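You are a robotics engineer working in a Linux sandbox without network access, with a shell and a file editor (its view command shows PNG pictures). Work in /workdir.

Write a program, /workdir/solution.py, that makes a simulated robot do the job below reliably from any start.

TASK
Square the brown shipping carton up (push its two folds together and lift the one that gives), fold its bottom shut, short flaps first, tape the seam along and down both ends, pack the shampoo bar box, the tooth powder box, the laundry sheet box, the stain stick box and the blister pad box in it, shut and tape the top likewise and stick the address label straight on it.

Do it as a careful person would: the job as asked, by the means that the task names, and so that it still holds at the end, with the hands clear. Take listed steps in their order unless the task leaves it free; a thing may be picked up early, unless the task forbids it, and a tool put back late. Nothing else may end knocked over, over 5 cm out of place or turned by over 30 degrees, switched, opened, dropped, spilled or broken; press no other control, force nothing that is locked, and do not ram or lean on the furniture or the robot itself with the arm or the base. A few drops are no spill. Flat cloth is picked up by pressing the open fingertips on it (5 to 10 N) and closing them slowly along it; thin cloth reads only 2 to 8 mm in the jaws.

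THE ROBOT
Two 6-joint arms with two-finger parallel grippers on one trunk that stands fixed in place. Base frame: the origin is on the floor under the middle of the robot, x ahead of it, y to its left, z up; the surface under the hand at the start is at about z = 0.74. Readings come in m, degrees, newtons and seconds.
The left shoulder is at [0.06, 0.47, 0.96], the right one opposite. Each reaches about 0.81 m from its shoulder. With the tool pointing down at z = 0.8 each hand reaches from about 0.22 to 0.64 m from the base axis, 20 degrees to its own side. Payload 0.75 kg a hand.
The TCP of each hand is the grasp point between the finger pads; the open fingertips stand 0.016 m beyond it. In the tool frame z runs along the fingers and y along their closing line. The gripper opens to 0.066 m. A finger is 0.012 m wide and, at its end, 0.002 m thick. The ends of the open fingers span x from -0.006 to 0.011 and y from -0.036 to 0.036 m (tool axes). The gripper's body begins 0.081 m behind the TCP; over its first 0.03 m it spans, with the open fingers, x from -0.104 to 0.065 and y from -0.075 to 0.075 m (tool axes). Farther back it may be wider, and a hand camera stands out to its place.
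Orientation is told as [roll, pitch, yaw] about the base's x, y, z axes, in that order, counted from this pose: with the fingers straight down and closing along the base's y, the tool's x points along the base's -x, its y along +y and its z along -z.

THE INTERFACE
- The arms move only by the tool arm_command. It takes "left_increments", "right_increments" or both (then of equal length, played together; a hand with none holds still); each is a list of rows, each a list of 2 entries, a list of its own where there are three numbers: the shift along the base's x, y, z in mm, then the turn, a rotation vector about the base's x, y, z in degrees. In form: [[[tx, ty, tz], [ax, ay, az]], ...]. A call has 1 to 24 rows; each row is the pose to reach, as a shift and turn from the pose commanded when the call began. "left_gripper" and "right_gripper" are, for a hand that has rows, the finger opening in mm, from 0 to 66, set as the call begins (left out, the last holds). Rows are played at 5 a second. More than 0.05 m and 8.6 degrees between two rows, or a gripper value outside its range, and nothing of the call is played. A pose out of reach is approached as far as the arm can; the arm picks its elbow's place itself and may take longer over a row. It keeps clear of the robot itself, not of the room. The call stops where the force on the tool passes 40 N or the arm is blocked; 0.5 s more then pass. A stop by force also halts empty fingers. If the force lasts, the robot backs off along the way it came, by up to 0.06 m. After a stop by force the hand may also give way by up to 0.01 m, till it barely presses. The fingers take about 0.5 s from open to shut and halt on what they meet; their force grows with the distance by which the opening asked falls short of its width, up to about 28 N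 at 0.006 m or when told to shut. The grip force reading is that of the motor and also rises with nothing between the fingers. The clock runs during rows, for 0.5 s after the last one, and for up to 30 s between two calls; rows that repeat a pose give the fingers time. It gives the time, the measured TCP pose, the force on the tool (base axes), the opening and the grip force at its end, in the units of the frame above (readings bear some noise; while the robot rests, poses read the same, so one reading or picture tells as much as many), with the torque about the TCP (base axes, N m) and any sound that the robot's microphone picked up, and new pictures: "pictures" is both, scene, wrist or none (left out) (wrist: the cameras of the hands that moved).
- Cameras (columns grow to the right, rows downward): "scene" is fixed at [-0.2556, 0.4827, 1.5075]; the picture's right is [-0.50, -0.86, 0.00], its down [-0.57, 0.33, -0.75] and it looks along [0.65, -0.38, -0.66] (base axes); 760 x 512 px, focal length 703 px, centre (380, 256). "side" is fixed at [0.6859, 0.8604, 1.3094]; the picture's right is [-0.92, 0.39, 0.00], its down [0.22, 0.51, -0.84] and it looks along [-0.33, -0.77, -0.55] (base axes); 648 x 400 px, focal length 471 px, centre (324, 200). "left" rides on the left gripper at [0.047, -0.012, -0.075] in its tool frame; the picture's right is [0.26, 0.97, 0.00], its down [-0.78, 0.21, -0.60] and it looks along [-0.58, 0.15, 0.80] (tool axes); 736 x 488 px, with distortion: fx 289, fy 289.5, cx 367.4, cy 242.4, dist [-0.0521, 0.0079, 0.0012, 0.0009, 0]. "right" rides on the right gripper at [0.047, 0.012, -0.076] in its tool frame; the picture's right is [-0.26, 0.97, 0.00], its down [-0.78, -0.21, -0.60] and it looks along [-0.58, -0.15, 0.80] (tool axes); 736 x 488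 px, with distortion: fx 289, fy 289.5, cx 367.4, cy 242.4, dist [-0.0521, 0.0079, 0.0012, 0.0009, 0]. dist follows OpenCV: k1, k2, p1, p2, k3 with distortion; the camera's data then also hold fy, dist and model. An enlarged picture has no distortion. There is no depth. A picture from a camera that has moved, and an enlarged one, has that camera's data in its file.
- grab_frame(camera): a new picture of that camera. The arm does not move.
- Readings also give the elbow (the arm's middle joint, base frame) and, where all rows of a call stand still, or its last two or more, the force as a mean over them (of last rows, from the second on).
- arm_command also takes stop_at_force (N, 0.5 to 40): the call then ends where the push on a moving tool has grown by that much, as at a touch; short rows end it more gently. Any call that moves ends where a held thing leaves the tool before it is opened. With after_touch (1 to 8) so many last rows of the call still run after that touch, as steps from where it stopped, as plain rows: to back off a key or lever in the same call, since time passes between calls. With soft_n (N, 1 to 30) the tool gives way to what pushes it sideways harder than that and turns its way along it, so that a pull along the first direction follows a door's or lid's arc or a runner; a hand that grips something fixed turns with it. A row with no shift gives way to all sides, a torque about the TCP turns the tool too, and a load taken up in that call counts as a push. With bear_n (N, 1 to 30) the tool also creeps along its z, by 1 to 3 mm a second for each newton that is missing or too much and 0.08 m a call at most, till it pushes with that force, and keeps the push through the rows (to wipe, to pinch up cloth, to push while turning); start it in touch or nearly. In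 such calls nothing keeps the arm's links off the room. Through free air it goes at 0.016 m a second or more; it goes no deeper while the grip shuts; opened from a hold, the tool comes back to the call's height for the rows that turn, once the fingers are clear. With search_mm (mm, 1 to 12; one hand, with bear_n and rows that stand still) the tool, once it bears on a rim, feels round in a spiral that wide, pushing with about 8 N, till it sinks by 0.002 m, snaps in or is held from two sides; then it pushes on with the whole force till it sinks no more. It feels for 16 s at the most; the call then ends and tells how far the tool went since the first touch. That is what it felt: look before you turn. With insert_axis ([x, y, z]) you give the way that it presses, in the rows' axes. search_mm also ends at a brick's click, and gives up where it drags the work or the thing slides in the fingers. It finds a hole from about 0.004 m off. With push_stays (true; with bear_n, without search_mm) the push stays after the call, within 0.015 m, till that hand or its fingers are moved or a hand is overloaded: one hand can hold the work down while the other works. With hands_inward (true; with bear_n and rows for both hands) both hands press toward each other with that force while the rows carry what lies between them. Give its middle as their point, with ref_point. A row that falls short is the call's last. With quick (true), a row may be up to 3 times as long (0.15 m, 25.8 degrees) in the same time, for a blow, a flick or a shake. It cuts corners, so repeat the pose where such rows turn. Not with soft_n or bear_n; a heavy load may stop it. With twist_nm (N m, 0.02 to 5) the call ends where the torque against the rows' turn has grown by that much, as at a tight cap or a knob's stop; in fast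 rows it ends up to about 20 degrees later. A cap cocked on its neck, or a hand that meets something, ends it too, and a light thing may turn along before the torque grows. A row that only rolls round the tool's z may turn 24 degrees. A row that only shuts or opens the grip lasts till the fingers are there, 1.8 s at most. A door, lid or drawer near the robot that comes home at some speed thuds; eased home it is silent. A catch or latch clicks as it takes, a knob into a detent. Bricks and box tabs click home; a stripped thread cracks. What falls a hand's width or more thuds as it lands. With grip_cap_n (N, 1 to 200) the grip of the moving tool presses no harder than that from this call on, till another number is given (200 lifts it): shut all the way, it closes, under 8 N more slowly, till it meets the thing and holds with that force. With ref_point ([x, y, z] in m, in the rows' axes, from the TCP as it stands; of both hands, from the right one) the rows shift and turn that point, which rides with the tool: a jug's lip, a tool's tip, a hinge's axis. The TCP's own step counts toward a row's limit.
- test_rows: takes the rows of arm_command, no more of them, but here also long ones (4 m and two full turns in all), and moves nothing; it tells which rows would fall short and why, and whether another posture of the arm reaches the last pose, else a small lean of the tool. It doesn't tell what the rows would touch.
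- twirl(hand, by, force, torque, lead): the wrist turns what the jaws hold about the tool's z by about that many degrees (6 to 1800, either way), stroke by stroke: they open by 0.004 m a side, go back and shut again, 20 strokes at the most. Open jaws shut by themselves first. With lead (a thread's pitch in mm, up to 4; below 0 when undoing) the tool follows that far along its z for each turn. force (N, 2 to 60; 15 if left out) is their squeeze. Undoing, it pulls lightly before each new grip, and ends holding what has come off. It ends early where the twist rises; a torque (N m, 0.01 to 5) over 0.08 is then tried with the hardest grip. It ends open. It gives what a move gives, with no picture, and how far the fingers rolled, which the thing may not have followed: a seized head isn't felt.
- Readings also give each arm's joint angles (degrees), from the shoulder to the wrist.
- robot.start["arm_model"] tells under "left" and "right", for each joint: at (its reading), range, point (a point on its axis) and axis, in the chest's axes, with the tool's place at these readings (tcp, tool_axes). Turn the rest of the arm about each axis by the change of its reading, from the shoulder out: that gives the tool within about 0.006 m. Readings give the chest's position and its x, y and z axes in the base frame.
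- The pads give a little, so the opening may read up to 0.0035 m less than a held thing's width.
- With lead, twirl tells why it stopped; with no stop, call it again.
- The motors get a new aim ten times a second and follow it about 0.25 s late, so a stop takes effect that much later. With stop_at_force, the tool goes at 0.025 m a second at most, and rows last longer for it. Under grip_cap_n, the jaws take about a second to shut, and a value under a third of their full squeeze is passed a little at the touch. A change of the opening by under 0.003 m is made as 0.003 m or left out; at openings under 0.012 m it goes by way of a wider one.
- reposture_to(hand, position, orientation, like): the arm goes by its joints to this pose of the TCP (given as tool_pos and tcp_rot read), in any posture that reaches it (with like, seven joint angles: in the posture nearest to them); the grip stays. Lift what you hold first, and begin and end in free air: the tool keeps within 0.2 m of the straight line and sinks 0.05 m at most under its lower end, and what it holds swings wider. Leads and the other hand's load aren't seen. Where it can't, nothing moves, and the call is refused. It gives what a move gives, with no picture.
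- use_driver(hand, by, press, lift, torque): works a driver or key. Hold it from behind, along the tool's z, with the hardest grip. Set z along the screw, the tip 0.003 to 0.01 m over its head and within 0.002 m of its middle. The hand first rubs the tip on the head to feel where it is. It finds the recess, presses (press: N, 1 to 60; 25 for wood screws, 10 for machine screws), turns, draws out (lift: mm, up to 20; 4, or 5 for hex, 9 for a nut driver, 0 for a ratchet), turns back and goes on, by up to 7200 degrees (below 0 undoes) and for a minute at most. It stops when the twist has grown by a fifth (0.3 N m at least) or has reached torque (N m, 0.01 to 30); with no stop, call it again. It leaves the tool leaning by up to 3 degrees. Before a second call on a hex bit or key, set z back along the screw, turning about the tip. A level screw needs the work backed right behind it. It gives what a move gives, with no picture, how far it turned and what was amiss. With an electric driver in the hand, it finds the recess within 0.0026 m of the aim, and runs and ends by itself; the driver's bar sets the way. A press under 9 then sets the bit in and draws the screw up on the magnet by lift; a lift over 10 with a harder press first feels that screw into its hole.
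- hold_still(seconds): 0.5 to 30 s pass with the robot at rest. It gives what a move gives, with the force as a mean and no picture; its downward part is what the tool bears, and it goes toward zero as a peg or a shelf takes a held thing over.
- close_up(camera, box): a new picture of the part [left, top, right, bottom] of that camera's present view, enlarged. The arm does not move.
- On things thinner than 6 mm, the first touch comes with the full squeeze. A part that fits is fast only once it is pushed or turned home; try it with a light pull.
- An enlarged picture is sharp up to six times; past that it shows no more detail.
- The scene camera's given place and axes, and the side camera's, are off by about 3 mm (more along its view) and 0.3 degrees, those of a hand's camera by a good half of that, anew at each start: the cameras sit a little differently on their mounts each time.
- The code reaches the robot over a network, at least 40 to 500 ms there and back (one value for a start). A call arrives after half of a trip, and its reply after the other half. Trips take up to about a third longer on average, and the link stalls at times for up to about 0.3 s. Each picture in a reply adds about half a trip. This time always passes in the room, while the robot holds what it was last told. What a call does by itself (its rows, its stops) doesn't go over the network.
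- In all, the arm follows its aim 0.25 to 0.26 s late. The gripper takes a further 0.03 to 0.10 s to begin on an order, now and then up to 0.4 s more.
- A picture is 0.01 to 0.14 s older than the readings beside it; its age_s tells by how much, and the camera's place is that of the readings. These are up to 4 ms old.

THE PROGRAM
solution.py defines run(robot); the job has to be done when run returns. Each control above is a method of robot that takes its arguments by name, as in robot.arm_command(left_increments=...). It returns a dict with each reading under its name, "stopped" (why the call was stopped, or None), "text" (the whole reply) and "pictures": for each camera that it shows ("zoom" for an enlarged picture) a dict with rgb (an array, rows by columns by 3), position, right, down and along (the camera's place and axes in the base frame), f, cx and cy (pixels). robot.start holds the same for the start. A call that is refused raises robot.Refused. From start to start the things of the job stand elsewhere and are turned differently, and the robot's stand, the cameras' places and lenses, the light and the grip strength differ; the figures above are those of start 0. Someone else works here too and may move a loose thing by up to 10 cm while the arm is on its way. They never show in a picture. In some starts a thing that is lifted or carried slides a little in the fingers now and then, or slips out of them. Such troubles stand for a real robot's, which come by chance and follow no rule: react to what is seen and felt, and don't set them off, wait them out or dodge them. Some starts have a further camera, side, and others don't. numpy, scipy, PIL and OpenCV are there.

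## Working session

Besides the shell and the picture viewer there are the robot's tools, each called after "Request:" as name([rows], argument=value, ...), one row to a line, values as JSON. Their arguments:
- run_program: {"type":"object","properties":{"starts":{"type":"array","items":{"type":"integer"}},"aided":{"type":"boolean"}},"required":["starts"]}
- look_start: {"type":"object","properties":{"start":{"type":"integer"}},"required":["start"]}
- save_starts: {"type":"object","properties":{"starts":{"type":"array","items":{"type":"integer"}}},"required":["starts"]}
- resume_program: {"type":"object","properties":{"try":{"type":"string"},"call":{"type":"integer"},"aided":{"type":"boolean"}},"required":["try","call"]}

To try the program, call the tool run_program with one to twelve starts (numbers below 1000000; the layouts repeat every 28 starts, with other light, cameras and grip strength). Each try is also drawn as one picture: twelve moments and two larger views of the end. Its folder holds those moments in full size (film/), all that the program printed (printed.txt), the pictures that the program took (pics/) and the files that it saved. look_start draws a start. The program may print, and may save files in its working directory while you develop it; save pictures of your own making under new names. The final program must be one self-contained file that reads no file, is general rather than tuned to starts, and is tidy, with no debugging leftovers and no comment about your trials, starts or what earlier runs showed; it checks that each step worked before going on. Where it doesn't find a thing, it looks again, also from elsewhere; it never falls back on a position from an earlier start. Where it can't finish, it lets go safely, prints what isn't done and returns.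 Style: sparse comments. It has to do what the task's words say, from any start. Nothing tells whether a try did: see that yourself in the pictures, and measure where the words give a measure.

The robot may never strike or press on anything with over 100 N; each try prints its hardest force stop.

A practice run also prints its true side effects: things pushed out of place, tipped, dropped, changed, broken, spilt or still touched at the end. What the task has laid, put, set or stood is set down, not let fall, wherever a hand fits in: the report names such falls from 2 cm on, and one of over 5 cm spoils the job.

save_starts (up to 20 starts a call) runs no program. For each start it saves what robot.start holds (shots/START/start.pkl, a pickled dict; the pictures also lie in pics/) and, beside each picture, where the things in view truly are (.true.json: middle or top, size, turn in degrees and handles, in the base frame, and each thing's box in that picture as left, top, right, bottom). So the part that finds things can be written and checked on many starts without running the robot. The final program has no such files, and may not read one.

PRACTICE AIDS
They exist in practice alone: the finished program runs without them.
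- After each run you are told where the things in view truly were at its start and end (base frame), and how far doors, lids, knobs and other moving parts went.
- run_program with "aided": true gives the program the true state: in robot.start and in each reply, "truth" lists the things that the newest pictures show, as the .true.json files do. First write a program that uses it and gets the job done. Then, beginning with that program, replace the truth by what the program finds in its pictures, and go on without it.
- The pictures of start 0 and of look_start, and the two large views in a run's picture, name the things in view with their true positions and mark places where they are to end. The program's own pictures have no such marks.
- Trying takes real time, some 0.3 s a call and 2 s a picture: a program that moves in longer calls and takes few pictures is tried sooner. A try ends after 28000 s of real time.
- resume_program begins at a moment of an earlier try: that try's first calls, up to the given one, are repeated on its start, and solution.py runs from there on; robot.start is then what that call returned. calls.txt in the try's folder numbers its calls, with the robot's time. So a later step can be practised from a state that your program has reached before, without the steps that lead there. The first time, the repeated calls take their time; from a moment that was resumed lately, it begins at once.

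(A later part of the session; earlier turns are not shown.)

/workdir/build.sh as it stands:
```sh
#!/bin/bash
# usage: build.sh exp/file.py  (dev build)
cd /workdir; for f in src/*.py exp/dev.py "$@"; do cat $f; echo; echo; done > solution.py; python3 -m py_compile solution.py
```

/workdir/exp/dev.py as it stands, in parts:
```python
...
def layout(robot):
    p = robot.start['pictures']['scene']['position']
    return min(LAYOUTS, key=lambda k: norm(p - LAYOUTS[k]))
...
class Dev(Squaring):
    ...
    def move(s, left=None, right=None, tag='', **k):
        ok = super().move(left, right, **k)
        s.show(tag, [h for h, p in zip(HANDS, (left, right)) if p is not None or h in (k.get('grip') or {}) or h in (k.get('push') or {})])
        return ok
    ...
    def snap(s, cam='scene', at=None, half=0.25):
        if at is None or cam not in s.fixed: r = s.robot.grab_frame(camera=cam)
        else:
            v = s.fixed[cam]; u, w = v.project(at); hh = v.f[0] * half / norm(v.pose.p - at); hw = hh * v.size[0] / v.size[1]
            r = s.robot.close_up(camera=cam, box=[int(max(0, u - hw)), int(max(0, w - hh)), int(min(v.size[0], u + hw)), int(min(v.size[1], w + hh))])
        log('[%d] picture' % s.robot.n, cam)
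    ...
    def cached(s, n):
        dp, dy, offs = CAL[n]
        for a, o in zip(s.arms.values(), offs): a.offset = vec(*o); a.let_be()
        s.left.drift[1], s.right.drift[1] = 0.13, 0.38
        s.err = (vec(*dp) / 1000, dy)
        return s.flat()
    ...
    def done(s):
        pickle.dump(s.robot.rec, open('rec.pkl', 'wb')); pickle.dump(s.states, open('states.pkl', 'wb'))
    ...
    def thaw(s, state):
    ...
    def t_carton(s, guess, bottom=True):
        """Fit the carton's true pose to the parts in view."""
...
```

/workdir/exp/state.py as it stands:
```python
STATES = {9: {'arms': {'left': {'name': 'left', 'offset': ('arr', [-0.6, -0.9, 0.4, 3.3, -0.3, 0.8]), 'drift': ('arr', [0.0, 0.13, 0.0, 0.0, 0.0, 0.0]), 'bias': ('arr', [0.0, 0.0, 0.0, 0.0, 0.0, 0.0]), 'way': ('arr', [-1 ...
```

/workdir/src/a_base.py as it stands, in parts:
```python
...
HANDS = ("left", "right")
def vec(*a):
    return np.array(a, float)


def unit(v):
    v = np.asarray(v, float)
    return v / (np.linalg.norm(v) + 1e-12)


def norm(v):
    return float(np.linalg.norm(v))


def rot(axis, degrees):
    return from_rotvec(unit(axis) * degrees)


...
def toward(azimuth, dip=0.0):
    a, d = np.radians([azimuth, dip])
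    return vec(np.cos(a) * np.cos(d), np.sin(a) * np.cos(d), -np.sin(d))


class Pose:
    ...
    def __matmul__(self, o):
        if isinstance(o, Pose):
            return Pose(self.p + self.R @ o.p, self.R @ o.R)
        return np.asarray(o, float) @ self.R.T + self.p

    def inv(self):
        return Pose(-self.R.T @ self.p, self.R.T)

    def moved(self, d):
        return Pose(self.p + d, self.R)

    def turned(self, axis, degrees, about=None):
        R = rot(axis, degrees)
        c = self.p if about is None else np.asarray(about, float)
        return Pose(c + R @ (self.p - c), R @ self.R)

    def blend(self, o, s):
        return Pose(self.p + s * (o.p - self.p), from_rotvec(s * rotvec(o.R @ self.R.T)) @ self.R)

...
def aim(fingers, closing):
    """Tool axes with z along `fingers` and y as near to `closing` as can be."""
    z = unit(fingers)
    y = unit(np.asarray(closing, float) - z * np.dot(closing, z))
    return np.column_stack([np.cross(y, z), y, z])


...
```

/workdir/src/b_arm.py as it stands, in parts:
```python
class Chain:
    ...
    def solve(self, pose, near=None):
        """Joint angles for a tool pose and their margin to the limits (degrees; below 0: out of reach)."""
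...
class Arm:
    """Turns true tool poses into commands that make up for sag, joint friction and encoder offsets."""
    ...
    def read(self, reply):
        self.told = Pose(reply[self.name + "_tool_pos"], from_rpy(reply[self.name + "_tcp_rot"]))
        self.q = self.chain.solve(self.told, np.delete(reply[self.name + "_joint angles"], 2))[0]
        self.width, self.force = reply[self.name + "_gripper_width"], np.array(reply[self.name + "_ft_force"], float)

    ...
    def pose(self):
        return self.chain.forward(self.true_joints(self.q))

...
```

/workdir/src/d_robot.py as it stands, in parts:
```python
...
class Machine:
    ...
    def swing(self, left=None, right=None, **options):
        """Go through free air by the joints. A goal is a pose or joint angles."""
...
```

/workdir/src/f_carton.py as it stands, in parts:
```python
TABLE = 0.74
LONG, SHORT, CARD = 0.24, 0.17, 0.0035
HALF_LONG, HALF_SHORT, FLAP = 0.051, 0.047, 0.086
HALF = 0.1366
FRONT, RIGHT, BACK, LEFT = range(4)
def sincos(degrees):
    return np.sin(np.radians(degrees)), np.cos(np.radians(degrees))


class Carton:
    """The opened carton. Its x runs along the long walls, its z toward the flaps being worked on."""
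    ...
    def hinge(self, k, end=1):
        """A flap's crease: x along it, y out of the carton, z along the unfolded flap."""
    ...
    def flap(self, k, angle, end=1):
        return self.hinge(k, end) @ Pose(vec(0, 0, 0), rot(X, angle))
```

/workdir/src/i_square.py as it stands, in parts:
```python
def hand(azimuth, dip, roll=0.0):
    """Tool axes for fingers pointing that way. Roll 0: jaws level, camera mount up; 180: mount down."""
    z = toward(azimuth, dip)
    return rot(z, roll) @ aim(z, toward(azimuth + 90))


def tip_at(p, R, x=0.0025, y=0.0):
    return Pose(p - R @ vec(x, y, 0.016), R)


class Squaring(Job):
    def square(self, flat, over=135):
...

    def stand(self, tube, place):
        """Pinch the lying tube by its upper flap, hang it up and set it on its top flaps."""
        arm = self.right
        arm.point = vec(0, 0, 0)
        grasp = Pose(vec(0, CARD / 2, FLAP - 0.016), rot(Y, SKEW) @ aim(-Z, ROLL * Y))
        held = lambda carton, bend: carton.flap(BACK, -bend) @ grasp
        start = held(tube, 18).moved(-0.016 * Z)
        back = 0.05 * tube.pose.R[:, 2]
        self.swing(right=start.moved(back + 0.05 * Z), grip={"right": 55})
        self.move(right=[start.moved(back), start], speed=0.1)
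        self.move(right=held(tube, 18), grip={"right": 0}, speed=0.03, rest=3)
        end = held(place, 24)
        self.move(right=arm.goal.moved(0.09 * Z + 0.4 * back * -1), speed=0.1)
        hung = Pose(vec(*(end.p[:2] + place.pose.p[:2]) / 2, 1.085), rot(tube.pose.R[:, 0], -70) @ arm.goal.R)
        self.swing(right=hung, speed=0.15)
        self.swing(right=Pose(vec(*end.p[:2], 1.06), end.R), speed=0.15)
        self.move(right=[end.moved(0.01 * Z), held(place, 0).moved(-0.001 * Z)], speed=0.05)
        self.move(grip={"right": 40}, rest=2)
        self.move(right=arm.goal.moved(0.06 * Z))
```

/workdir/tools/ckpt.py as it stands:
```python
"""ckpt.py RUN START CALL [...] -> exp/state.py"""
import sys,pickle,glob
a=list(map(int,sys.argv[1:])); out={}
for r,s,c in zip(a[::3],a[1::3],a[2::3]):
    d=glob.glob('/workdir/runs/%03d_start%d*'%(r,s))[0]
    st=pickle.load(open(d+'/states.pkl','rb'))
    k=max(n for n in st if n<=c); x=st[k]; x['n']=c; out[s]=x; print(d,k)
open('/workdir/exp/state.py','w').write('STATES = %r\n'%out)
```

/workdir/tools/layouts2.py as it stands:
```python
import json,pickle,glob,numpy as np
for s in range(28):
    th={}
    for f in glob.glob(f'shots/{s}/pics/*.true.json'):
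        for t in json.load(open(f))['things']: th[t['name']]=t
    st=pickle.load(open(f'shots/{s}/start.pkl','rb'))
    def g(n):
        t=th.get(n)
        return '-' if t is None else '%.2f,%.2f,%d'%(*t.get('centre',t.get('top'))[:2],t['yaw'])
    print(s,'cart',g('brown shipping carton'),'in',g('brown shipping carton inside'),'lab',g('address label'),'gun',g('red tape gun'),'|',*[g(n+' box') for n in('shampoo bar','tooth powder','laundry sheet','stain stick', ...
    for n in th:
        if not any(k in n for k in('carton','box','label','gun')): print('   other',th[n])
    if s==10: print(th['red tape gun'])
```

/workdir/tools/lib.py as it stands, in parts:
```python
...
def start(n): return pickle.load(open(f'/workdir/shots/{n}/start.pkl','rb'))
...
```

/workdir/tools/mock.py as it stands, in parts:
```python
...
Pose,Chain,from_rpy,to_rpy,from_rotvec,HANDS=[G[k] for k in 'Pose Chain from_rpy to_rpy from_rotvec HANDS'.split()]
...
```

```bash
cd /workdir; sed -i 's/^/ /' /dev/null; cat > exp/e13.py <<'EOF'
SKEW,ROLL=25,-1
import os
def run(robot):
    d=Dev(robot); n=layout(robot)
    F=d.cached(n); d.square(F,137)
    tube=Carton(Pose(F@vec(0.155,0,0.085),np.column_stack([F.R[:,0],Z,-F.R[:,1]])),73)
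    print('stand from',d.robot.n)
    place=Carton(Pose([0.40,float(os.environ.get('PY',0)),TABLE+HALF],rot(Z,float(os.environ['YAW']))),tube.corner)
    d.stand(tube,place)
EOF
./build.sh exp/e13.py; for y in -94 -60 30 60 90 125 160; do echo YAW $y; YAW=$y python tools/mock.py 9; tail -9 /tmp/mock/log.txt | sed -e 's/ d=.*w=[0-9.]*//' -e 's/#.*//' -e 's/t=.*|//' | tr '\n' ' '; echo; done
```

```text
YAW -94
stand from 32
call 37 row 14 right ['limit 0 q=[ 43.  47.  14.  18.  97. -34.]']
call 38 row 0 right ['limit 0 q=[ 40.  49.  14.  25. 100. -35.]']
call 39 row 0 right ['limit 0 q=[ 32.  55.  13.  42. 109. -33.]']
call 41 row 1 right ['limit 0 q=[ 39.  51.  13.  23.  96. -39.]']
start 9 calls 41 t 70
[33]   r [262 -77 974] C=[447 91 742]/-94/0 [34]   r [315 -78 917] C=[447 91 742]/-94/0 [35]   r [315 -78 943] C=[447 91 742]/-94/0 [36]   r [334 -82 1035] C=[447 91 742]/-94/0 [37]   r [450 -21 1089] C=[447 91 742]/-94/0 [38]   r [455 -70 1039] C=[447 91 742]/-94/0 [39]   r [480 -30 1020] C=[447 91 742]/-94/0 [40]   r [480 -30 1020] C=[447 91 742]/-94/0 [41]   r [472 -35 1081] C=[447 91 742]/-94/0 
YAW -60
stand from 32
call 37 row 13 right ['limit 0 q=[ 45.  48.  14.  17.  95. -33.]']
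call 38 row 0 right ['limit 0 q=[ 44.  50.  14.  23. 100. -38.]']
call 39 row 0 right ['limit 0 q=[ 39.  58.  13.  40. 122. -58.]']
call 40 row 0 right ['limit 0 q=[ 40.  56.  13.  30. 100. -71.]']
call 41 row 0 right ['limit 0 q=[ 40.  54.  13.  30. 103. -70.]']
start 9 calls 41 t 72
[33]   r [262 -77 974] C=[447 91 742]/-94/0 [34]   r [315 -78 917] C=[447 91 742]/-94/0 [35]   r [315 -78 943] C=[447 91 742]/-94/0 [36]   r [334 -82 1035] C=[447 91 742]/-94/0 [37]   r [438 -1 1079] C=[447 91 742]/-94/0 [38]   r [389 -67 1009] C=[447 91 742]/-94/0 [39]   r [444 -14 1005] C=[447 91 742]/-94/0 [40]   r [444 -14 1005] C=[447 91 742]/-94/0 [41]   r [427 -28 1050] C=[447 91 742]/-94/0 
YAW 30
stand from 32
call 37 row 13 right ['limit 0 q=[ 54.  47.  14.  14.  94. -25.]']
call 38 row 0 right ['limit 0 q=[ 54.  48.  14.  15.  97. -33.]']
call 39 row 0 right ['limit -16 q=[  62.   59.   11.   -2.  142. -144.]']
call 40 row 0 right ['limit -2 q=[  55.   59.   11.   19.  128. -146.]']
call 41 row 0 right ['limit -2 q=[  55.   59.   11.   19.  128. -146.]']
call 42 row 0 right ['limit -4 q=[  55.   57.   11.   19.  130. -145.]']
start 9 calls 42 t 76
[33]   r [262 -77 974] C=[447 91 742]/-94/0 [34]   r [315 -78 917] C=[447 91 742]/-94/0 [35]   r [315 -78 943] C=[447 91 742]/-94/0 [36]   r [334 -82 1035] C=[447 91 742]/-94/0 [37]   r [377 44 1086] C=[447 91 742]/-94/0 [38]   r [279 -64 998] C=[447 91 742]/-94/0 [40]   r [307 -28 978] C=[447 91 742]/-94/0 [41]   r [307 -28 978] C=[447 91 742]/-94/0 [42]   r [297 -43 1019] C=[447 91 742]/-94/0 
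YAW 60
stand from 32
call 38 row 13 right ['limit 1 q=[  63.   50.   18.   -7.  118. -118.]']
call 39 row 0 right ['limit -11 q=[  69.   58.   11.  -20.  137. -177.]']
call 40 row 0 right ['limit -5 q=[  60.   59.   11.    6.  131. -176.]']
call 41 row 0 right ['limit -8 q=[  60.   57.   11.    6.  134. -176.]']
start 9 calls 41 t 75
[33]   r [262 -77 974] C=[447 91 742]/-94/0 [34]   r [315 -78 917] C=[447 91 742]/-94/0 [35]   r [315 -78 943] C=[447 91 742]/-94/0 [36]   r [334 -82 1035] C=[447 91 742]/-94/0 [37]   r [359 39 1093] C=[447 91 742]/-94/0 [38]   r [271 -47 1015] C=[447 91 742]/-94/0 [39]   r [291 -33 981] C=[447 91 742]/-94/0 [40]   r [291 -33 981] C=[447 91 742]/-94/0 [41]   r [282 -50 1026] C=[447 91 742]/-94/0 
YAW 90
stand from 32
call 38 row 19 right ['limit 1 q=[ 70.  50.  17. -23. 119. 118.]']
call 39 row 0 right ['limit -1 q=[ 74.  54.  11. -32. 127. 151.]']
call 40 row 0 right ['limit -1 q=[ 74.  55.  11. -31. 127. 154.]']
call 41 row 0 right ['limit -5 q=[ 64.  59.  11.  -8. 131. 151.]']
call 42 row 0 right ['limit -7 q=[ 64.  55.  11.  -9. 133. 150.]']
start 9 calls 42 t 74
[33]   r [262 -77 974] C=[447 91 742]/-94/0 [34]   r [315 -78 917] C=[447 91 742]/-94/0 [35]   r [315 -78 943] C=[447 91 742]/-94/0 [36]   r [334 -82 1035] C=[447 91 742]/-94/0 [37]   r [346 13 1092] C=[447 91 742]/-94/0 [39]   r [277 -20 1045] C=[447 91 742]/-94/0 [40]   r [294 -31 981] C=[447 91 742]/-94/0 [41]   r [294 -31 981] C=[447 91 742]/-94/0 [42]   r [286 -51 1042] C=[447 91 742]/-94/0 
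YAW 125
stand from 32
call 41 row 1 right ['limit 0 q=[ 66.  52.  12. -22. 126. 110.]']
start 9 calls 41 t 73
[33]   r [262 -77 974] C=[447 91 742]/-94/0 [34]   r [315 -78 917] C=[447 91 742]/-94/0 [35]   r [315 -78 943] C=[447 91 742]/-94/0 [36]   r [334 -82 1035] C=[447 91 742]/-94/0 [37]   r [349 -20 1092] C=[447 91 742]/-94/0 [38]   r [295 -44 1062] C=[447 91 742]/-94/0 [39]   r [319 -27 1002] C=[447 91 742]/-94/0 [40]   r [319 -27 1002] C=[447 91 742]/-94/0 [41]   r [314 -43 1072] C=[447 91 742]/-94/0 
YAW 160
stand from 32
start 9 calls 41 t 72
[33]   r [262 -77 974] C=[447 91 742]/-94/0 [34]   r [315 -78 917] C=[447 91 742]/-94/0 [35]   r [315 -78 943] C=[447 91 742]/-94/0 [36]   r [334 -82 1035] C=[447 91 742]/-94/0 [37]   r [371 -47 1092] C=[447 91 742]/-94/0 [38]   r [338 -97 1072] C=[447 91 742]/-94/0 [39]   r [349 -67 1002] C=[447 91 742]/-94/0 [40]   r [349 -67 1002] C=[447 91 742]/-94/0 [41]   r [349 -68 1062] C=[447 91 742]/-94/0 sed: couldn't edit /dev/null: not a regular file
```

```bash
cd /workdir; python tools/layouts2.py 2>&1 | tail -30 | cut -c1-200; ls view | head -50; cat tools/d_gun.py
```

```text
0 cart 0.45,0.08,-99 in 0.41,0.09,-99 lab 0.52,-0.45,-78 gun - | 0.27,0.30,-28 0.38,0.28,-41 0.29,0.47,-89 0.49,0.27,-157 0.45,0.44,-33 [0.0, 0.0001, 0.96] [0.06, 0.47, 0.0]
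1 cart 0.32,-0.01,-84 in 0.28,-0.01,-84 lab 0.60,-0.46,-121 gun - | 0.30,0.20,100 0.36,0.37,18 0.51,0.34,149 0.24,0.33,-129 0.56,0.14,-24 [-0.0001, -0.0, 0.9599] [0.06, 0.47, 0.0]
2 cart 0.35,0.09,-91 in 0.31,0.10,-91 lab 0.47,-0.44,-114 gun - | 0.27,0.51,117 0.45,0.50,-16 0.39,0.30,-120 0.58,0.13,-32 0.54,0.40,-84 [0.0002, -0.0001, 0.9599] [0.06, 0.47, 0.0]
3 cart 0.45,0.06,-90 in 0.41,0.06,-90 lab 0.56,-0.48,-90 gun - | 0.35,0.23,-109 0.53,0.41,-146 0.35,0.42,-60 0.68,0.29,-68 0.68,0.18,-123 [-0.0, -0.0001, 0.9599] [0.06, 0.47, 0.0]
4 cart 0.45,0.06,-90 in 0.41,0.06,-90 lab 0.56,-0.48,-90 gun - | 0.35,0.21,-172 0.34,0.33,2 0.43,0.35,-107 0.54,0.24,175 0.66,0.20,-173 [0.0, 0.0001, 0.96] [0.06, 0.47, 0.0]
5 cart 0.36,0.04,-93 in 0.32,0.04,-93 lab 0.63,-0.49,-102 gun - | 0.39,0.43,-22 0.27,0.45,14 0.36,0.31,123 0.64,0.08,31 0.55,0.20,-8 [0.0002, 0.0, 0.9597] [0.06, 0.47, 0.0]
6 cart 0.49,0.00,-115 in 0.45,0.02,-115 lab 0.47,-0.58,-62 gun - | 0.57,0.21,-156 0.32,0.42,122 0.28,0.14,169 0.57,0.35,71 0.41,0.30,90 [-0.0, -0.0, 0.96] [0.06, 0.47, 0.0]
7 cart - in 0.33,-0.01,10 lab 0.44,-0.46,-128 gun - | 0.35,0.50,-129 0.27,0.27,21 0.39,0.35,-87 0.47,0.29,-97 0.51,0.46,89 [-0.0, -0.0001, 0.96] [0.06, 0.47, 0.0]
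8 cart 0.44,0.15,-113 in 0.40,0.17,-113 lab 0.47,-0.41,-109 gun - | 0.27,0.35,-158 0.36,0.50,77 0.47,0.39,-105 0.63,0.14,-147 0.57,0.44,-170 [0.0, 0.0, 0.96] [0.06, 0.47, 0.0]
9 cart 0.45,0.09,-94 in 0.40,0.10,-94 lab 0.54,-0.46,-97 gun - | 0.37,0.38,-178 0.51,0.36,-23 0.60,0.47,5 0.55,0.56,-170 0.73,0.31,-6 [0.0001, 0.0, 0.96] [0.06, 0.47, 0.0]
10 cart 0.45,0.20,-91 in 0.41,0.21,-91 lab 0.50,-0.35,-122 gun 0.49,-0.16,17 | 0.41,0.45,90 0.31,0.41,48 0.52,0.57,-46 0.65,0.42,-125 0.55,0.44,-83 [0.0001, -0.0001, 0.96] [0.06, 0.47, 0.0]
{'name': 'red tape gun', 'centre': [0.491, -0.158, 0.769], 'size': [0.307, 0.125, 0.058], 'yaw': 17.0, 'tilt': 0, 'foot_top_z': [0.74, 0.798], 'handles': [[0.406, -0.201, 0.769]]}
11 cart 0.50,0.15,-90 in 0.46,0.15,-90 lab 0.61,-0.38,-90 gun 0.52,-0.24,10 | 0.36,0.34,88 0.38,0.53,-56 0.48,0.38,-88 0.60,0.41,93 0.73,0.41,-45 [-0.0, 0.0001, 0.9602] [0.06, 0.47, 0.0]
12 cart 0.46,0.10,-92 in 0.42,0.10,-92 lab 0.61,-0.43,-90 gun - | 0.57,0.35,-37 0.42,0.40,-170 0.71,0.35,110 0.66,0.18,49 0.61,0.45,-45 [0.0, -0.0, 0.96] [0.06, 0.47, 0.0]
13 cart 0.40,-0.13,-59 in 0.36,-0.16,-59 lab 0.68,-0.55,-89 gun 0.46,-0.54,12 | 0.32,0.05,86 0.43,0.08,149 0.46,0.38,138 0.53,0.17,-19 0.66,-0.16,-106 [0.0, 0.0001, 0.9601] [0.06, 0.47, 0.0]
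14 cart 0.37,0.06,-94 in 0.33,0.06,-94 lab 0.50,-0.50,-112 gun - | 0.43,0.24,29 0.24,0.39,-124 0.60,0.07,-116 0.42,0.42,128 0.58,0.26,100 [0.0, -0.0, 0.9599] [0.06, 0.47, 0.0]
15 cart 0.44,0.22,-89 in 0.39,0.22,-89 lab 0.68,-0.31,-81 gun - | 0.63,0.49,-11 0.49,0.57,104 0.38,0.47,158 0.65,0.15,90 0.70,0.35,129 [0.0, -0.0, 0.9601] [0.06, 0.47, 0.0]
16 cart 0.39,0.21,-78 in 0.34,0.20,-78 lab 0.47,-0.35,-79 gun - | 0.26,0.38,-14 0.36,0.59,81 0.48,0.54,62 0.37,0.47,58 0.60,0.23,137 [-0.0002, -0.0001, 0.96] [0.06, 0.47, 0.0]
17 cart 0.29,0.07,-90 in 0.25,0.07,-90 lab 0.53,-0.46,-69 gun - | 0.39,0.48,154 0.26,0.48,-83 0.32,0.31,-169 0.58,0.35,-153 0.56,0.07,-122 [-0.0002, -0.0001, 0.9601] [0.06, 0.47, 0.0]
18 cart 0.38,0.01,-64 in 0.34,-0.01,-64 lab 0.55,-0.49,-86 gun - | 0.35,0.30,-47 0.35,0.44,129 0.48,0.44,-145 0.48,0.27,171 0.62,0.26,-43 [-0.0001, 0.0001, 0.9602] [0.06, 0.47, 0.0]
19 cart 0.50,0.20,-87 in 0.45,0.19,-87 lab 0.54,-0.40,-77 gun - | 0.44,0.38,-67 0.46,0.59,-41 0.70,0.46,101 0.71,0.18,-135 0.59,0.40,-60 [-0.0002, 0.0002, 0.9601] [0.06, 0.47, 0.0]
20 cart 0.45,0.15,-79 in 0.40,0.15,-79 lab 0.39,-0.39,-116 gun - | 0.38,0.40,177 0.28,0.37,128 0.40,0.50,143 0.68,0.21,96 0.62,0.36,-146 [0.0003, 0.0001, 0.9602] [0.06, 0.47, 0.0]
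21 cart 0.43,0.18,-86 in 0.39,0.18,-86 lab 0.64,-0.37,-74 gun - | 0.39,0.42,-93 0.41,0.58,-131 0.57,0.41,-89 0.69,0.47,-165 0.70,0.26,68 [0.0001, -0.0001, 0.96] [0.06, 0.47, 0.0]
22 cart 0.40,0.04,-86 in 0.36,0.04,-86 lab 0.56,-0.48,-90 gun - | 0.34,0.30,49 0.33,0.45,85 0.43,0.28,-88 0.67,0.17,108 0.57,0.31,-175 [-0.0, 0.0001, 0.96] [0.06, 0.47, 0.0]
23 cart 0.49,0.14,-91 in 0.45,0.14,-91 lab 0.43,-0.47,-82 gun 0.44,-0.28,-3 | 0.30,0.20,-110 0.34,0.46,-67 0.44,0.52,105 0.64,0.31,14 0.39,0.32,166 [-0.0001, -0.0, 0.96] [0.06, 0.47, 0.0]
24 cart 0.40,0.06,-90 in 0.36,0.06,-90 lab 0.51,-0.48,-90 gun 0.42,-0.34,10 | 0.27,0.31,33 0.50,0.24,34 0.58,0.37,-21 0.44,0.41,2 0.60,-0.06,166 [0.0001, -0.0, 0.9598] [0.06, 0.47, 0.0]
25 cart 0.45,0.15,-90 in 0.41,0.15,-90 lab 0.56,-0.38,-90 gun - | 0.41,0.39,78 0.63,0.40,109 0.67,0.18,175 0.62,0.05,87 0.68,0.30,-1 [0.0001, 0.0, 0.9598] [0.06, 0.47, 0.0]
26 cart 0.42,0.14,-96 in 0.38,0.15,-96 lab 0.65,-0.30,-75 gun - | 0.50,0.54,-27 0.39,0.50,83 0.30,0.35,-26 0.45,0.38,-91 0.56,0.41,50 [-0.0001, 0.0001, 0.96] [0.06, 0.47, 0.0]
27 cart 0.42,0.16,-113 in 0.38,0.18,-113 lab 0.45,-0.39,-83 gun 0.49,-0.17,23 | 0.47,0.63,33 0.33,0.61,56 0.29,0.40,141 0.52,0.40,-81 0.52,0.54,-90 [0.0001, 0.0001, 0.9602] [0.06, 0.47, 0.0]
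m.png
m0.png
m1.png
exec(open('/workdir/tools/lib.py').read())
st=start(0); ch=Arm('right',st).chain
ROLLER=vec(0.1415,-0.0505,0)
def grasp(al,flip,gx=-0.065):
    z=vec(np.cos(np.radians(al)),0,-np.sin(np.radians(al)))
    return Pose([gx,-0.019,0],aim(z,-Y if flip else Y))
def gun_at(p,s,lean):
    t=toward(s); R=np.column_stack([-Z,-t,np.cross(Z,t)]); R=rot(np.cross(Z,t),lean)@R
    return Pose(p-R@ROLLER,R)
def path(c,s,top):
    t=toward(s); P=lambda u,z:vec(c[0],c[1],top+z)+u*t
    K=[(P(-.137,-.05),-10),(P(-.137,0),-5),(P(-.12,.012),0),(P(0,.012),25),(P(.12,.012),50),(P(.137,0),55),(P(.137,-.05),60),(P(.137,-.05),30)]
    G=[gun_at(p,s,l) for p,l in K]
    return [a.blend(b,u) for a,b in zip(G,G[1:]) for u in (0,.33,.67)]+[G[-1]]
def run(poses,branch):
    q,m=ch.solve(poses[0])
    if branch: q=q.copy(); q[3]=wrap(q[3]+180); q[5]=wrap(q[5]+180); q[4]*=-1
    Q=[];M=[]
    for P in poses: q,m=ch.solve(P,q); Q.append(q); M.append(min(m,abs(q[4])-5))
    return np.array(Q),min(M)
if __name__=='__main__':
  for al in (45,):
    for flip in (0,1):
        g=grasp(al,flip); print('alpha',al,'flip',flip)
        for x,y,yaw in ((.52,-.24,10),(.46,-.54,12),(.42,-.34,10),(.49,-.17,23)):
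            print('   pick',[ (np.round(r[0][0]).astype(int).tolist(),round(r[1])) for r in (run([Pose([x,y,.769],rot(Z,yaw))@g],b) for b in(0,1))])
        for c in ((.42,0),(.42,-.1),(.36,-.05)):
            out=[]
            for s in range(-180,180,30):
                best=max((min(run([G@g for G in path(c,s,top)],b)[1] for top in(.85,.93)),b) for b in(0,1))
                out.append('%d:%d%s'%(s,best[0],'*'*best[1]) if best[0]>-20 else '')
            print('  ',c,' '.join(out))
```

```bash
cd /workdir; cat > exp/geo.py <<'EOF'
HAND_BOXES=[((0,0,-0.1055),(0.03,0.075,0.0245)),((-0.067,0,-0.11),(0.037,0.028,0.029)),((0.047,0,-0.098),(0.018,0.03,0.017)),((0,0,-0.175),(0.03,0.035,0.045))]
def box_points(c,h,step=0.015):
    g=np.stack(np.meshgrid(*[np.linspace(-a,a,int(2*a/step)+2) for a in h]),-1).reshape(-1,3)
    return g[(np.abs(np.abs(g)-h)<1e-9).any(1)]+c
BODY=np.vstack([box_points(*b) for b in HAND_BOXES])
def finger_points(w,lo=0.0):
    out=[]
    for s in(1,-1):
        for t in np.arange(lo,0.098,0.008):
            for x in(-0.0025-0.3*min(t,0.05),0.0025,0.0075+0.3*min(t,0.05)):
                for y in(w/2+0.05*t,w/2+0.002+0.36*min(t,0.07)): out.append((x,s*y,0.016-t))
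    return np.array(out)
def box_gap(points,pose,half):
    q=np.abs(pose.inv()@points)-half
    return (np.linalg.norm(np.maximum(q,0),axis=1)+np.minimum(q.max(1),0)).min()
def plates(c,angles,legs=True):
    out={}
    for k,n in enumerate('frbl'):
        w=(SHORT if k%2 else LONG)/2; h=HALF_SHORT if k%2 else HALF_LONG
        out[n+'w']=(c.hinge(k)@Pose([0,CARD/2,-h]),vec(w,CARD/2,h))
        out[n+'f']=(c.flap(k,angles[k])@Pose([0,CARD/2,FLAP/2]),vec(w-0.0025,CARD/2,FLAP/2))
    return out
def clear(pose,w,things,lo=0.02):
    b,f=pose@BODY,pose@finger_points(w,lo)
    gb=min((box_gap(b,*t),n) for n,t in things.items()); gf=min((box_gap(f,*t),n) for n,t in things.items())
    return 'body %d %s fing %d %s'%(gb[0]*1000,gb[1],gf[0]*1000,gf[1])
def hand_gap(a,b,wa=0,wb=0):
    pa,pb=a@np.vstack([BODY,finger_points(wa)]),b@np.vstack([BODY,finger_points(wb)])
    g=min(min(box_gap(pa,b@Pose(c),h),box_gap(pb,a@Pose(c),h)) for c,h in HAND_BOXES)
    fa,fb=a@finger_points(wa),b@finger_points(wb)
    return min(g,np.linalg.norm(fa[:,None]-fb[None],axis=2).min())
EOF
cat > tools/d_fork.py <<'EOF'
exec(open('/workdir/tools/lib.py').read()); exec(open('/workdir/exp/geo.py').read())
st=start(0); CH={h:Arm(h,st).chain for h in HANDS}
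def fork(c,k,phi,az,dip,skew,sign,s=0.04,r=0.06,w=0.066):
    f=c.flap(k,phi); h=c.hinge(k); z=toward(az,dip)
    way=rot(Z,skew)@-h.R[:,0]
    y=unit(np.cross(z,np.cross(way,Z))); y*=np.sign(y@way)
    B=f@vec(-s,CARD+0.003,r)
    R=aim(z,sign*y)
    return tip_at(B,R,0.0025,-sign*w/2),B+w*y
for yaw,p in((165,(0.39,0)),(180,(0.39,0)),(60,(0.39,0)),(150,(0.39,0))):
    c=Carton(Pose([*p,TABLE+HALF],rot(Z,yaw)))
    ks=sorted((LEFT,RIGHT),key=lambda k:-c.flap(k,0).__matmul__(vec(-0.085,0,0))[1])
    print('yaw',yaw)
    for h,k in zip(HANDS,ks):
        best=[]
        for az in range(-180,180,20):
          for dip in(50,60,70,80):
            for sign in(1,-1):
              for skew in (25,):
                m=[];q=None
                for phi in(0,55):
                    P,A=fork(c,k,phi,az,dip,skew*np.sign(np.cross(-c.hinge(k).R[:,0],-c.hinge(k).R[:,1])[2]),sign)
                    q,mm=CH[h].solve(P,q); m.append(min(mm,q[4]))
                    a=[0]*4;a[k]=phi; T=plates(c,a)
                    m.append(1000*min(box_gap(P@BODY,*t) for t in T.values())+10)
                    al=c.hinge(k).inv()@A
                    m.append(30+1000*min(0,-al[0]-0.088)+1000*min(0,0.075-al[2]))
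                best.append((round(min(m)),az,dip,sign,np.round(q).astype(int).tolist(),np.round(al*1000).tolist()))
        best.sort(key=lambda b:-b[0])
        for b in best[:4]: print('  ',h,k,b)
EOF
cat tools/lib.py | head -20; python tools/d_fork.py
```

```text
import sys,pickle,json,glob,os,numpy as np
for f in sorted(glob.glob('/workdir/src/*.py')): exec(compile(open(f).read(),f,'exec'))
np.set_printoptions(precision=2,suppress=True,linewidth=220)
def load(path):
    path=path.replace('.png','').replace('.json','')
    p=json.load(open(path+'.json')); p['rgb']=cv2.imread(path+'.png')[...,::-1].copy()
    return View(p)
def draw(v,segs,pose=None,scale=1,img=None,col=(255,0,0)):
    if img is None: img=cv2.resize(v.rgb[...,::-1],None,fx=scale,fy=scale,interpolation=cv2.INTER_CUBIC)
    for a,b in segs:
        px=(v.project(np.linspace(a,b,12),pose)+0.5)*scale-0.5
        cv2.polylines(img,[np.round(px*16).astype(np.int32)],False,col,1,cv2.LINE_AA,4)
    return img
def tile(imgs,cols,path='/workdir/view/m.png'):
    h=max(i.shape[0] for i in imgs); w=max(i.shape[1] for i in imgs); rows=-(-len(imgs)//cols)
    out=np.zeros((rows*h,cols*w,3),np.uint8)
    for k,i in enumerate(imgs): out[k//cols*h:k//cols*h+i.shape[0],k%cols*w:k%cols*w+i.shape[1]]=i
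    cv2.imwrite(path,out)
def truth(n):
    th={}
yaw 165
   left 3 (22, -80, 60, 1, [39, 31, 68, 23, 59, 41], [-92.0, -70.0, 7.0])
   left 3 (17, -80, 50, 1, [37, 29, 78, 36, 48, 28], [-86.0, -67.0, -3.0])
   left 3 (15, 0, 60, -1, [55, 33, 63, -26, 68, -107], [-100.0, -73.0, 33.0])
   left 3 (14, -100, 50, -1, [34, 36, 66, 40, 66, -153], [-87.0, -67.0, -1.0])
   right 1 (30, -180, 80, 1, [55, 32, 60, 8, 94, -135], [-100.0, -73.0, 38.0])
   right 1 (30, -180, 80, -1, [55, 32, 59, 8, 94, 45], [-100.0, -73.0, 38.0])
   right 1 (30, -40, 80, 1, [63, 28, 65, -10, 89, -127], [-99.0, -73.0, 49.0])
   right 1 (30, -40, 80, -1, [63, 29, 63, -10, 90, 53], [-99.0, -73.0, 49.0])
yaw 180
   left 3 (30, -100, 50, -1, [33, 31, 74, 41, 64, -144], [-89.0, -68.0, 2.0])
   left 3 (30, -80, 60, 1, [38, 26, 77, 24, 56, 52], [-92.0, -70.0, 8.0])
   left 3 (29, -100, 50, 1, [33, 32, 73, 41, 64, 36], [-89.0, -68.0, 2.0])
   left 3 (29, -60, 70, 1, [43, 28, 70, 6, 63, 67], [-96.0, -72.0, 17.0])
   right 1 (30, -180, 80, -1, [52, 31, 61, 8, 94, 27], [-100.0, -73.0, 35.0])
   right 1 (30, -60, 80, 1, [60, 29, 63, -9, 93, -145], [-99.0, -73.0, 51.0])
   right 1 (30, -60, 80, -1, [60, 30, 61, -9, 93, 35], [-99.0, -73.0, 51.0])
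   right 1 (30, -40, 80, 1, [61, 26, 68, -10, 88, -144], [-99.0, -73.0, 50.0])
yaw 60
   left 1 (30, -160, 80, 1, [48, 29, 63, 9, 91, 133], [-99.0, -73.0, 50.0])
   left 1 (30, -160, 80, -1, [48, 30, 62, 9, 92, -47], [-99.0, -73.0, 50.0])
   left 1 (30, -140, 80, 1, [47, 26, 68, 10, 86, 132], [-99.0, -73.0, 48.0])
   left 1 (30, -140, 80, -1, [48, 27, 67, 10, 87, -48], [-99.0, -73.0, 48.0])
   right 3 (30, -40, 80, -1, [51, 37, 50, -10, 93, -34], [-99.0, -73.0, 49.0])
   right 3 (30, -20, 80, -1, [51, 33, 56, -9, 87, -34], [-99.0, -73.0, 51.0])
   right 3 (30, 0, 80, 1, [50, 29, 63, -8, 81, 145], [-99.0, -73.0, 51.0])
   right 3 (30, 0, 80, -1, [50, 30, 61, -8, 82, -34], [-99.0, -73.0, 51.0])
yaw 150
   left 3 (12, -40, 60, 1, [48, 31, 68, -5, 52, 49], [-97.0, -72.0, 19.0])
   left 3 (11, -60, 60, -1, [44, 31, 68, 10, 52, -141], [-94.0, -71.0, 12.0])
   left 3 (11, -40, 60, -1, [48, 30, 69, -5, 51, -131], [-97.0, -72.0, 19.0])
   left 3 (10, -80, 50, 1, [38, 33, 71, 34, 49, 20], [-86.0, -67.0, -2.0])
   right 1 (30, -20, 50, 1, [77, 31, 69, -40, 87, -97], [-98.0, -73.0, 54.0])
   right 1 (30, -20, 50, -1, [77, 31, 69, -40, 87, 82], [-98.0, -73.0, 54.0])
   right 1 (30, -20, 60, 1, [74, 29, 68, -30, 86, -100], [-99.0, -73.0, 49.0])
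   right 1 (30, -20, 60, -1, [73, 30, 67, -30, 86, 79], [-99.0, -73.0, 49.0])
```

```bash
cd /workdir; sed -i 's/for yaw,p in((165.*/for yaw,p in((124,(0.408,-0.046)),(90,(0.40,0)),(75,(0.40,0))):/; s/range(-180,180,20)/(range(-140,1,10) if h=="left" else range(0,141,10))/; s/(50,60,70,80)/(45,55,65,75)/' tools/d_fork.py; python tools/d_fork.py
```

```text
yaw 124
   left 1 (30, -90, 75, -1, [60, 34, 54, 8, 78, 29], [-98.0, -73.0, 55.0])
   left 1 (30, -80, 75, -1, [61, 33, 56, 5, 76, 30], [-99.0, -73.0, 53.0])
   left 1 (30, -70, 75, -1, [62, 33, 58, 2, 75, 32], [-99.0, -73.0, 51.0])
   left 1 (30, -60, 65, 1, [64, 24, 75, -2, 56, -144], [-98.0, -73.0, 54.0])
   right 3 (29, 0, 65, -1, [50, 40, 47, -19, 77, -95], [-98.0, -73.0, 55.0])
   right 3 (28, 0, 65, 1, [50, 41, 46, -19, 77, 85], [-98.0, -73.0, 55.0])
   right 3 (26, 10, 65, 1, [48, 37, 52, -16, 72, 85], [-97.0, -72.0, 59.0])
   right 3 (26, 10, 65, -1, [49, 37, 52, -16, 71, -95], [-97.0, -72.0, 59.0])
yaw 90
   left 1 (30, -120, 75, -1, [50, 23, 73, 14, 79, -16], [-98.0, -73.0, 54.0])
   left 1 (30, -110, 75, -1, [51, 21, 76, 13, 75, -16], [-99.0, -73.0, 52.0])
   left 1 (30, -100, 75, -1, [52, 20, 79, 12, 72, -15], [-99.0, -73.0, 50.0])
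   left 1 (30, -90, 65, -1, [50, 14, 90, 19, 58, -21], [-99.0, -73.0, 53.0])
   right 3 (30, 60, 75, 1, [43, 36, 52, 4, 78, 107], [-98.0, -73.0, 54.0])
   right 3 (30, 60, 75, -1, [44, 36, 51, 4, 78, -73], [-98.0, -73.0, 54.0])
   right 3 (30, 70, 75, 1, [42, 37, 50, 7, 79, 106], [-99.0, -73.0, 52.0])
   right 3 (30, 70, 75, -1, [43, 37, 49, 7, 80, -74], [-99.0, -73.0, 52.0])
yaw 75
   left 1 (30, -140, 75, -1, [47, 27, 67, 15, 87, -33], [-98.0, -73.0, 55.0])
   left 1 (30, -130, 75, -1, [47, 25, 70, 15, 83, -33], [-99.0, -73.0, 53.0])
   left 1 (30, -120, 75, -1, [48, 23, 74, 15, 79, -34], [-99.0, -73.0, 51.0])
   left 1 (30, -110, 65, 1, [44, 18, 84, 24, 69, 139], [-98.0, -73.0, 55.0])
   right 3 (30, 40, 75, 1, [45, 29, 64, -1, 72, 125], [-98.0, -73.0, 55.0])
   right 3 (30, 40, 75, -1, [46, 30, 62, -2, 73, -55], [-98.0, -73.0, 55.0])
   right 3 (30, 50, 75, 1, [44, 29, 64, 2, 72, 123], [-99.0, -73.0, 53.0])
   right 3 (30, 50, 75, -1, [45, 30, 63, 1, 73, -56], [-99.0, -73.0, 53.0])
```

```bash
cd /workdir; python tools/ckpt.py 22 9 25; python - <<'EOF'
s=open('src/i_square.py').read()
i=s.index('    def stand(')
s=s[:i]+'''    def stand(self, tube, place):
        """Pinch the lying tube by its upper flap, hang it up and set it on its top flaps."""
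        arm = self.right
        arm.point = vec(0, 0, 0)
        grasp = Pose(vec(0, CARD / 2, FLAP - 0.016), rot(Y, 30) @ aim(-Z, -Y))
        held = lambda carton, bend: carton.flap(BACK, -bend) @ grasp
        start, end = held(tube, 18), held(place, 0)
        back = 0.05 * tube.pose.R[:, 2]
        self.move(right=arm.goal.moved(0.07 * Z))
        self.swing(right=start.moved(back + 0.11 * Z), grip={"right": 55})
        self.move(right=[start.moved(back - 0.016 * Z), start.moved(-0.016 * Z)], speed=0.12)
        self.move(right=start, grip={"right": 0}, speed=0.03, rest=3)
        leg = place.flap(FRONT, 0, -1) @ vec(0, 0, FLAP)
        tilted = lambda angle, bend: held(place, bend).turned(place.pose.R[:, 0], angle, leg)
        hung = tilted(22, 16).moved(0.015 * Z)
        path = [start.blend(hung, s).moved(0.05 * np.sin(np.pi * s) ** 0.5 * Z) for s in np.linspace(0.02, 1, 12)]
        self.move(right=[start.moved(0.02 * Z)] + path, speed=0.12, turn=25)
        self.move(right=[tilted(22, 16), tilted(11, 8), end.moved(-0.001 * Z)], speed=0.06)
        self.move(grip={"right": 40}, rest=2)
        self.move(right=arm.goal.moved(0.05 * Z - 0.03 * Y))
'''
open('src/i_square.py','w').write(s)
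EOF
cat > exp/e13.py <<'EOF'
def pushers(c,ks,phi,r,s=0.0,out=0.0,dip=56,up=0,azs=(-75,75)):
    poses=[]
    for k,az in zip(ks,azs):
        f=c.flap(k,phi)
        poses.append(tip_at(f@vec(-s,CARD+out+0.003*sincos(phi)[1],r)+up*Z,hand(az,dip,155),0.0025))
    return poses
def sides(c,ks): return sorted(ks,key=lambda k:-c.hinge(k).p[1])
def fork(c,k,phi,az,dip,sign,skew=35,r=0.06,w=0.06,out=0,up=0):
    f=c.flap(k,phi); h=c.hinge(k); z=toward(az,dip)
    way=-sincos(skew)[1]*h.R[:,0]-sincos(skew)[0]*h.R[:,1]
    y=unit(np.cross(z,np.cross(way,Z))); y*=np.sign(y@way)
    s=0.0895+w*(y@h.R[:,0])
    B=f@vec(-s,CARD+0.003,r)+up*Z+out*(0.82*h.R[:,1]-0.57*h.R[:,0])
    return tip_at(B,aim(z,sign*y),0.0025,-sign*w/2)
def run(robot):
    d=Dev(robot); d.err=(vec(-0.0036,-0.0026,0),0)
    try:
        d.thaw(STATES[9]) if not d.mock else d.square(d.cached(9),137)
        F=Pose([0.447,0.091,0.74],rot(Z,-94))
        tube=d.t_carton(Carton(Pose(F@vec(0.155,0,0.085),np.column_stack([F.R[:,0],Z,-F.R[:,1]])),73))
        place=Carton(Pose([0.39,-0.02,TABLE+HALF],rot(Z,-92)),tube.corner)
        d.stand(tube,place)
        for a in d.arms.values(): a.point=vec(0.0025,0,0.016)
        c=d.t_carton(place)
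        if c.pose.R[2,2]<0.95: return
        ks=sides(c,(LEFT,RIGHT))
        def at(th): return Carton(c.pose@Pose(vec(0,0,0),rot(Z,-(th-c.corner)*0.35)),th)
        forks=lambda c,phi,**k:[fork(c,kk,phi,*o,**k) for kk,o in zip(ks,((-100,70,-1),(55,66,-1)))]
        d.swing(*forks(c,0,out=0.03,up=0.06),grip={'left':60,'right':60}); d.move(*forks(c,0,out=0.025))
        d.move(*forks(at(90),0),speed=0.03,tag='square'); c=at(90)
        last=0
        for top in(12,30,60):
            d.move(*zip(*[forks(c,p) for p in np.linspace(last,top,4)]),speed=0.04,tag='fork %d'%top); last=top
        d.snap('scene',c.pose.p,0.25)
        d.move(*forks(c,20,out=0.02),speed=0.06); d.move(*forks(c,20,out=0.03,up=0.06))
        c=d.t_carton(c); r=0.06
        d.swing(*pushers(c,ks,15,r,0,0.01,up=0.05),grip={'left':0,'right':0}); d.move(*pushers(c,ks,15,r,0,0.01))
        def go(a,b,**k): d.move(*zip(*[pushers(c,ks,p,r,0,dip=np.interp(p,[0,90,135],[52,56,62])) for p in np.linspace(a,b,7)]),speed=0.06,tag='short %d'%b,**k)
        go(15,55); go(55,90); go(90,30); go(30,90,rest=20); go(90,30); go(30,135); d.snap('scene',c.pose.p,0.25); go(135,50)
        d.move(*[a.goal.moved(0.08*Z) for a in d.arms.values()])
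        c=d.t_carton(c); d.snap('scene',c.pose.p,0.25)
        ks=(FRONT,BACK); az=(-75,60)
        d.move(*pushers(c,ks,-10,0.068,0,0.03,up=0.05,azs=az)); d.move(*pushers(c,ks,-10,0.068,0,0.02,azs=az))
        for a,b in((-10,15),(15,35),(35,60)):
            d.move(*zip(*[pushers(c,ks,p,0.068,azs=az) for p in np.linspace(a,b,4)]),speed=0.04,tag='long %d'%b)
        d.snap('scene',c.pose.p,0.25)
    finally: d.done()
EOF
./build.sh exp/state.py exp/geo.py exp/e13.py; python tools/mock.py 9; tail -n +33 /tmp/mock/log.txt | sed -e 's/ d=[^q]*w=[0-9.]*//g' -e 's/#.*//' -e 's/t=.*rt=0//' | cut -c1-150
```

```text
/workdir/runs/022_start9 25
call 64 row 1 left ['limit 1 q=[ 52.   8.  86.  14.  53. 174.]']
call 65 row 0 left ['limit -15 q=[ 65.   8.  92.   5.  46. 190.]']
call 66 row 0 left ['limit -11 q=[ 63.  10.  93.   7.  43. 186.]']
call 67 row 0 left ['limit -5 q=[ 58.  16.  85.  10.  46. 180.]']
call 68 row 0 left ['limit -2 q=[ 56.  19.  82.  12.  46. 177.]']
start 9 calls 69 t 123
[29]    | r [429 -74 891] q=[41 32 79 22 54 39] 
[30]    | r [433 -21 854] q=[45 42 68 21 53 44] 
[31]    | r [428 -137 930] q=[35 21 89 23 55 33] 
[32]    | r [424 -168 959] q=[32 16 91 23 60 31] 
[33]    | r [425 -168 1033] q=[32 13 81 21 71 36] 
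[34]    | r [267 -77 1049] q=[82 -1 123 -92 53 42] 
[35]    | r [320 -77 917] q=[72 20 128 -117 55 73] 
[36]    | r [320 -77 944] q=[72 16 127 -115 53 70] 
[37]    | r [385 -43 1067] q=[46 17 71 22 64 -45] 
[38]    | r [474 -46 1005] q=[37 35 54 29 70 -53] 
[39]    | r [474 -46 1005] q=[37 35 54 29 70 -53] 
[40]    | r [471 -79 1072] q=[34 29 52 29 77 -52] 
[41]    | l [322 143 1080] q=[44 3 86 14 79 -32] | r [455 -186 1082] q=[31 9 78 14 68 -77] 
[42]    | l [323 136 1006] q=[45 6 95 15 68 -35] | r [454 -177 1010] q=[32 12 88 16 57 -78] 
[43] square   | l [344 98 1012] q=[47 13 84 14 71 -20] | r [439 -139 1016] q=[37 13 85 12 57 -82] 
[44] fork 12 t=78.6 rt=1  | l [342 86 1012] q=[48 15 82 13 71 -19] | r [439 -127 1016] q=[38 15 82 12 58 -81] 
[45] fork 30 t=80.1 rt=1  | l [340 67 1008] q=[50 17 79 13 70 -17] | r [442 -108 1012] q=[40 18 79 11 58 -79] 
[46] fork 60 t=81.8 rt=1  | l [337 43 989] q=[52 21 77 13 68 -15] | r [446 -83 993] q=[42 22 76 10 56 -77] 
[47] picture scene
[48]  t=83.7 rt=1  | l [329 99 1018] q=[48 11 87 14 69 -19] | r [447 -140 1023] q=[36 14 83 13 58 -83] 
[49]  t=85.0 rt=1  | l [327 109 1082] q=[47 8 78 13 80 -16] | r [453 -150 1087] q=[35 13 72 13 70 -82] 
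[51]  t=92.0 rt=1  | l [402 111 1063] q=[39 8 87 20 57 160] | r [370 -149 1059] q=[36 -1 99 30 55 109] 
[52]  t=93.3 rt=1  | l [404 109 1000] q=[39 11 94 23 49 155] | r [372 -148 999] q=[36 2 106 33 47 103] 
[53] short 55 t=95.2 rt=1  | l [398 60 982] q=[45 16 91 23 43 159] | r [381 -101 980] q=[40 9 101 34 41 105] 
[54] short 90 t=96.7 rt=1  | l [394 48 942] q=[46 21 92 22 40 159] | r [380 -88 940] q=[42 14 102 34 37 105] 
[55] short 30 t=98.8 rt=1  | l [398 86 1006] q=[42 12 94 25 45 155] | r [375 -126 1002] q=[37 4 105 36 43 102] 
[57] short 90 t=105.6 rt=1  | l [394 48 942] q=[46 21 92 22 40 159] | r [380 -88 940] q=[42 14 102 34 37 105] 
[58] short 30 t=107.7 rt=1  | l [398 86 1006] q=[42 12 94 25 45 155] | r [375 -126 1002] q=[37 4 105 36 43 102] 
[59] short 135 t=110.6 rt=1  | l [398 66 897] q=[46 25 92 18 40 161] | r [380 -106 896] q=[41 18 104 29 36 108] 
[60] picture scene
[61] short 50 t=113.1 rt=1  | l [396 68 994] q=[44 14 92 23 44 158] | r [378 -108 990] q=[39 7 102 34 41 105] 
[62]  t=114.6 rt=1  | l [397 69 1080] q=[44 11 80 18 57 166] | r [379 -109 1076] q=[39 3 91 28 55 114] 
[63] picture scene
[64]  t=116.5 rt=1  | l [253 10 1065] q=[66 6 90 4 50 191] | r [520 -49 1059] q=[37 35 46 17 66 134] 
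[65]  t=117.8 rt=1  | l [265 7 1005] q=[64 10 95 6 42 188] | r [506 -46 1025] q=[39 30 60 19 55 132] 
[66] long 15 t=119.9 rt=1  | l [315 -2 1015] q=[59 15 86 10 46 181] | r [458 -40 1027] q=[43 23 71 16 50 136] 
[67] long 35 t=121.4 rt=1  | l [338 -5 1007] q=[56 18 83 12 47 178] | r [435 -37 1018] q=[45 21 77 15 47 138] 
[68] long 60 t=123.1 rt=1  | l [361 -9 987] q=[54 22 81 14 45 174] | r [414 -33 996] q=[47 19 83 14 41 140] 
[69] picture scene
```

```bash
cd /workdir; sed -i 's/hand(az,dip,155),0.0025))/hand(az,dip,155 if k%2 else 130),0.0025))/' exp/e13.py; ./build.sh exp/state.py exp/geo.py exp/e13.py; python tools/mock.py 9
```

```text
call 64 row 0 left ['limit 1 q=[ 48.   9.  83.  16.  55. 174.]']
call 65 row 0 left ['limit -40 q=[ 65.   8.  92.   5.  47. 215.]']
call 66 row 0 left ['limit -37 q=[ 63.  10.  93.   7.  43. 212.]']
call 67 row 0 left ['limit -30 q=[ 58.  16.  85.  10.  46. 205.]']
call 68 row 0 left ['limit -27 q=[ 56.  19.  82.  12.  46. 202.]']
start 9 calls 69 t 123
```

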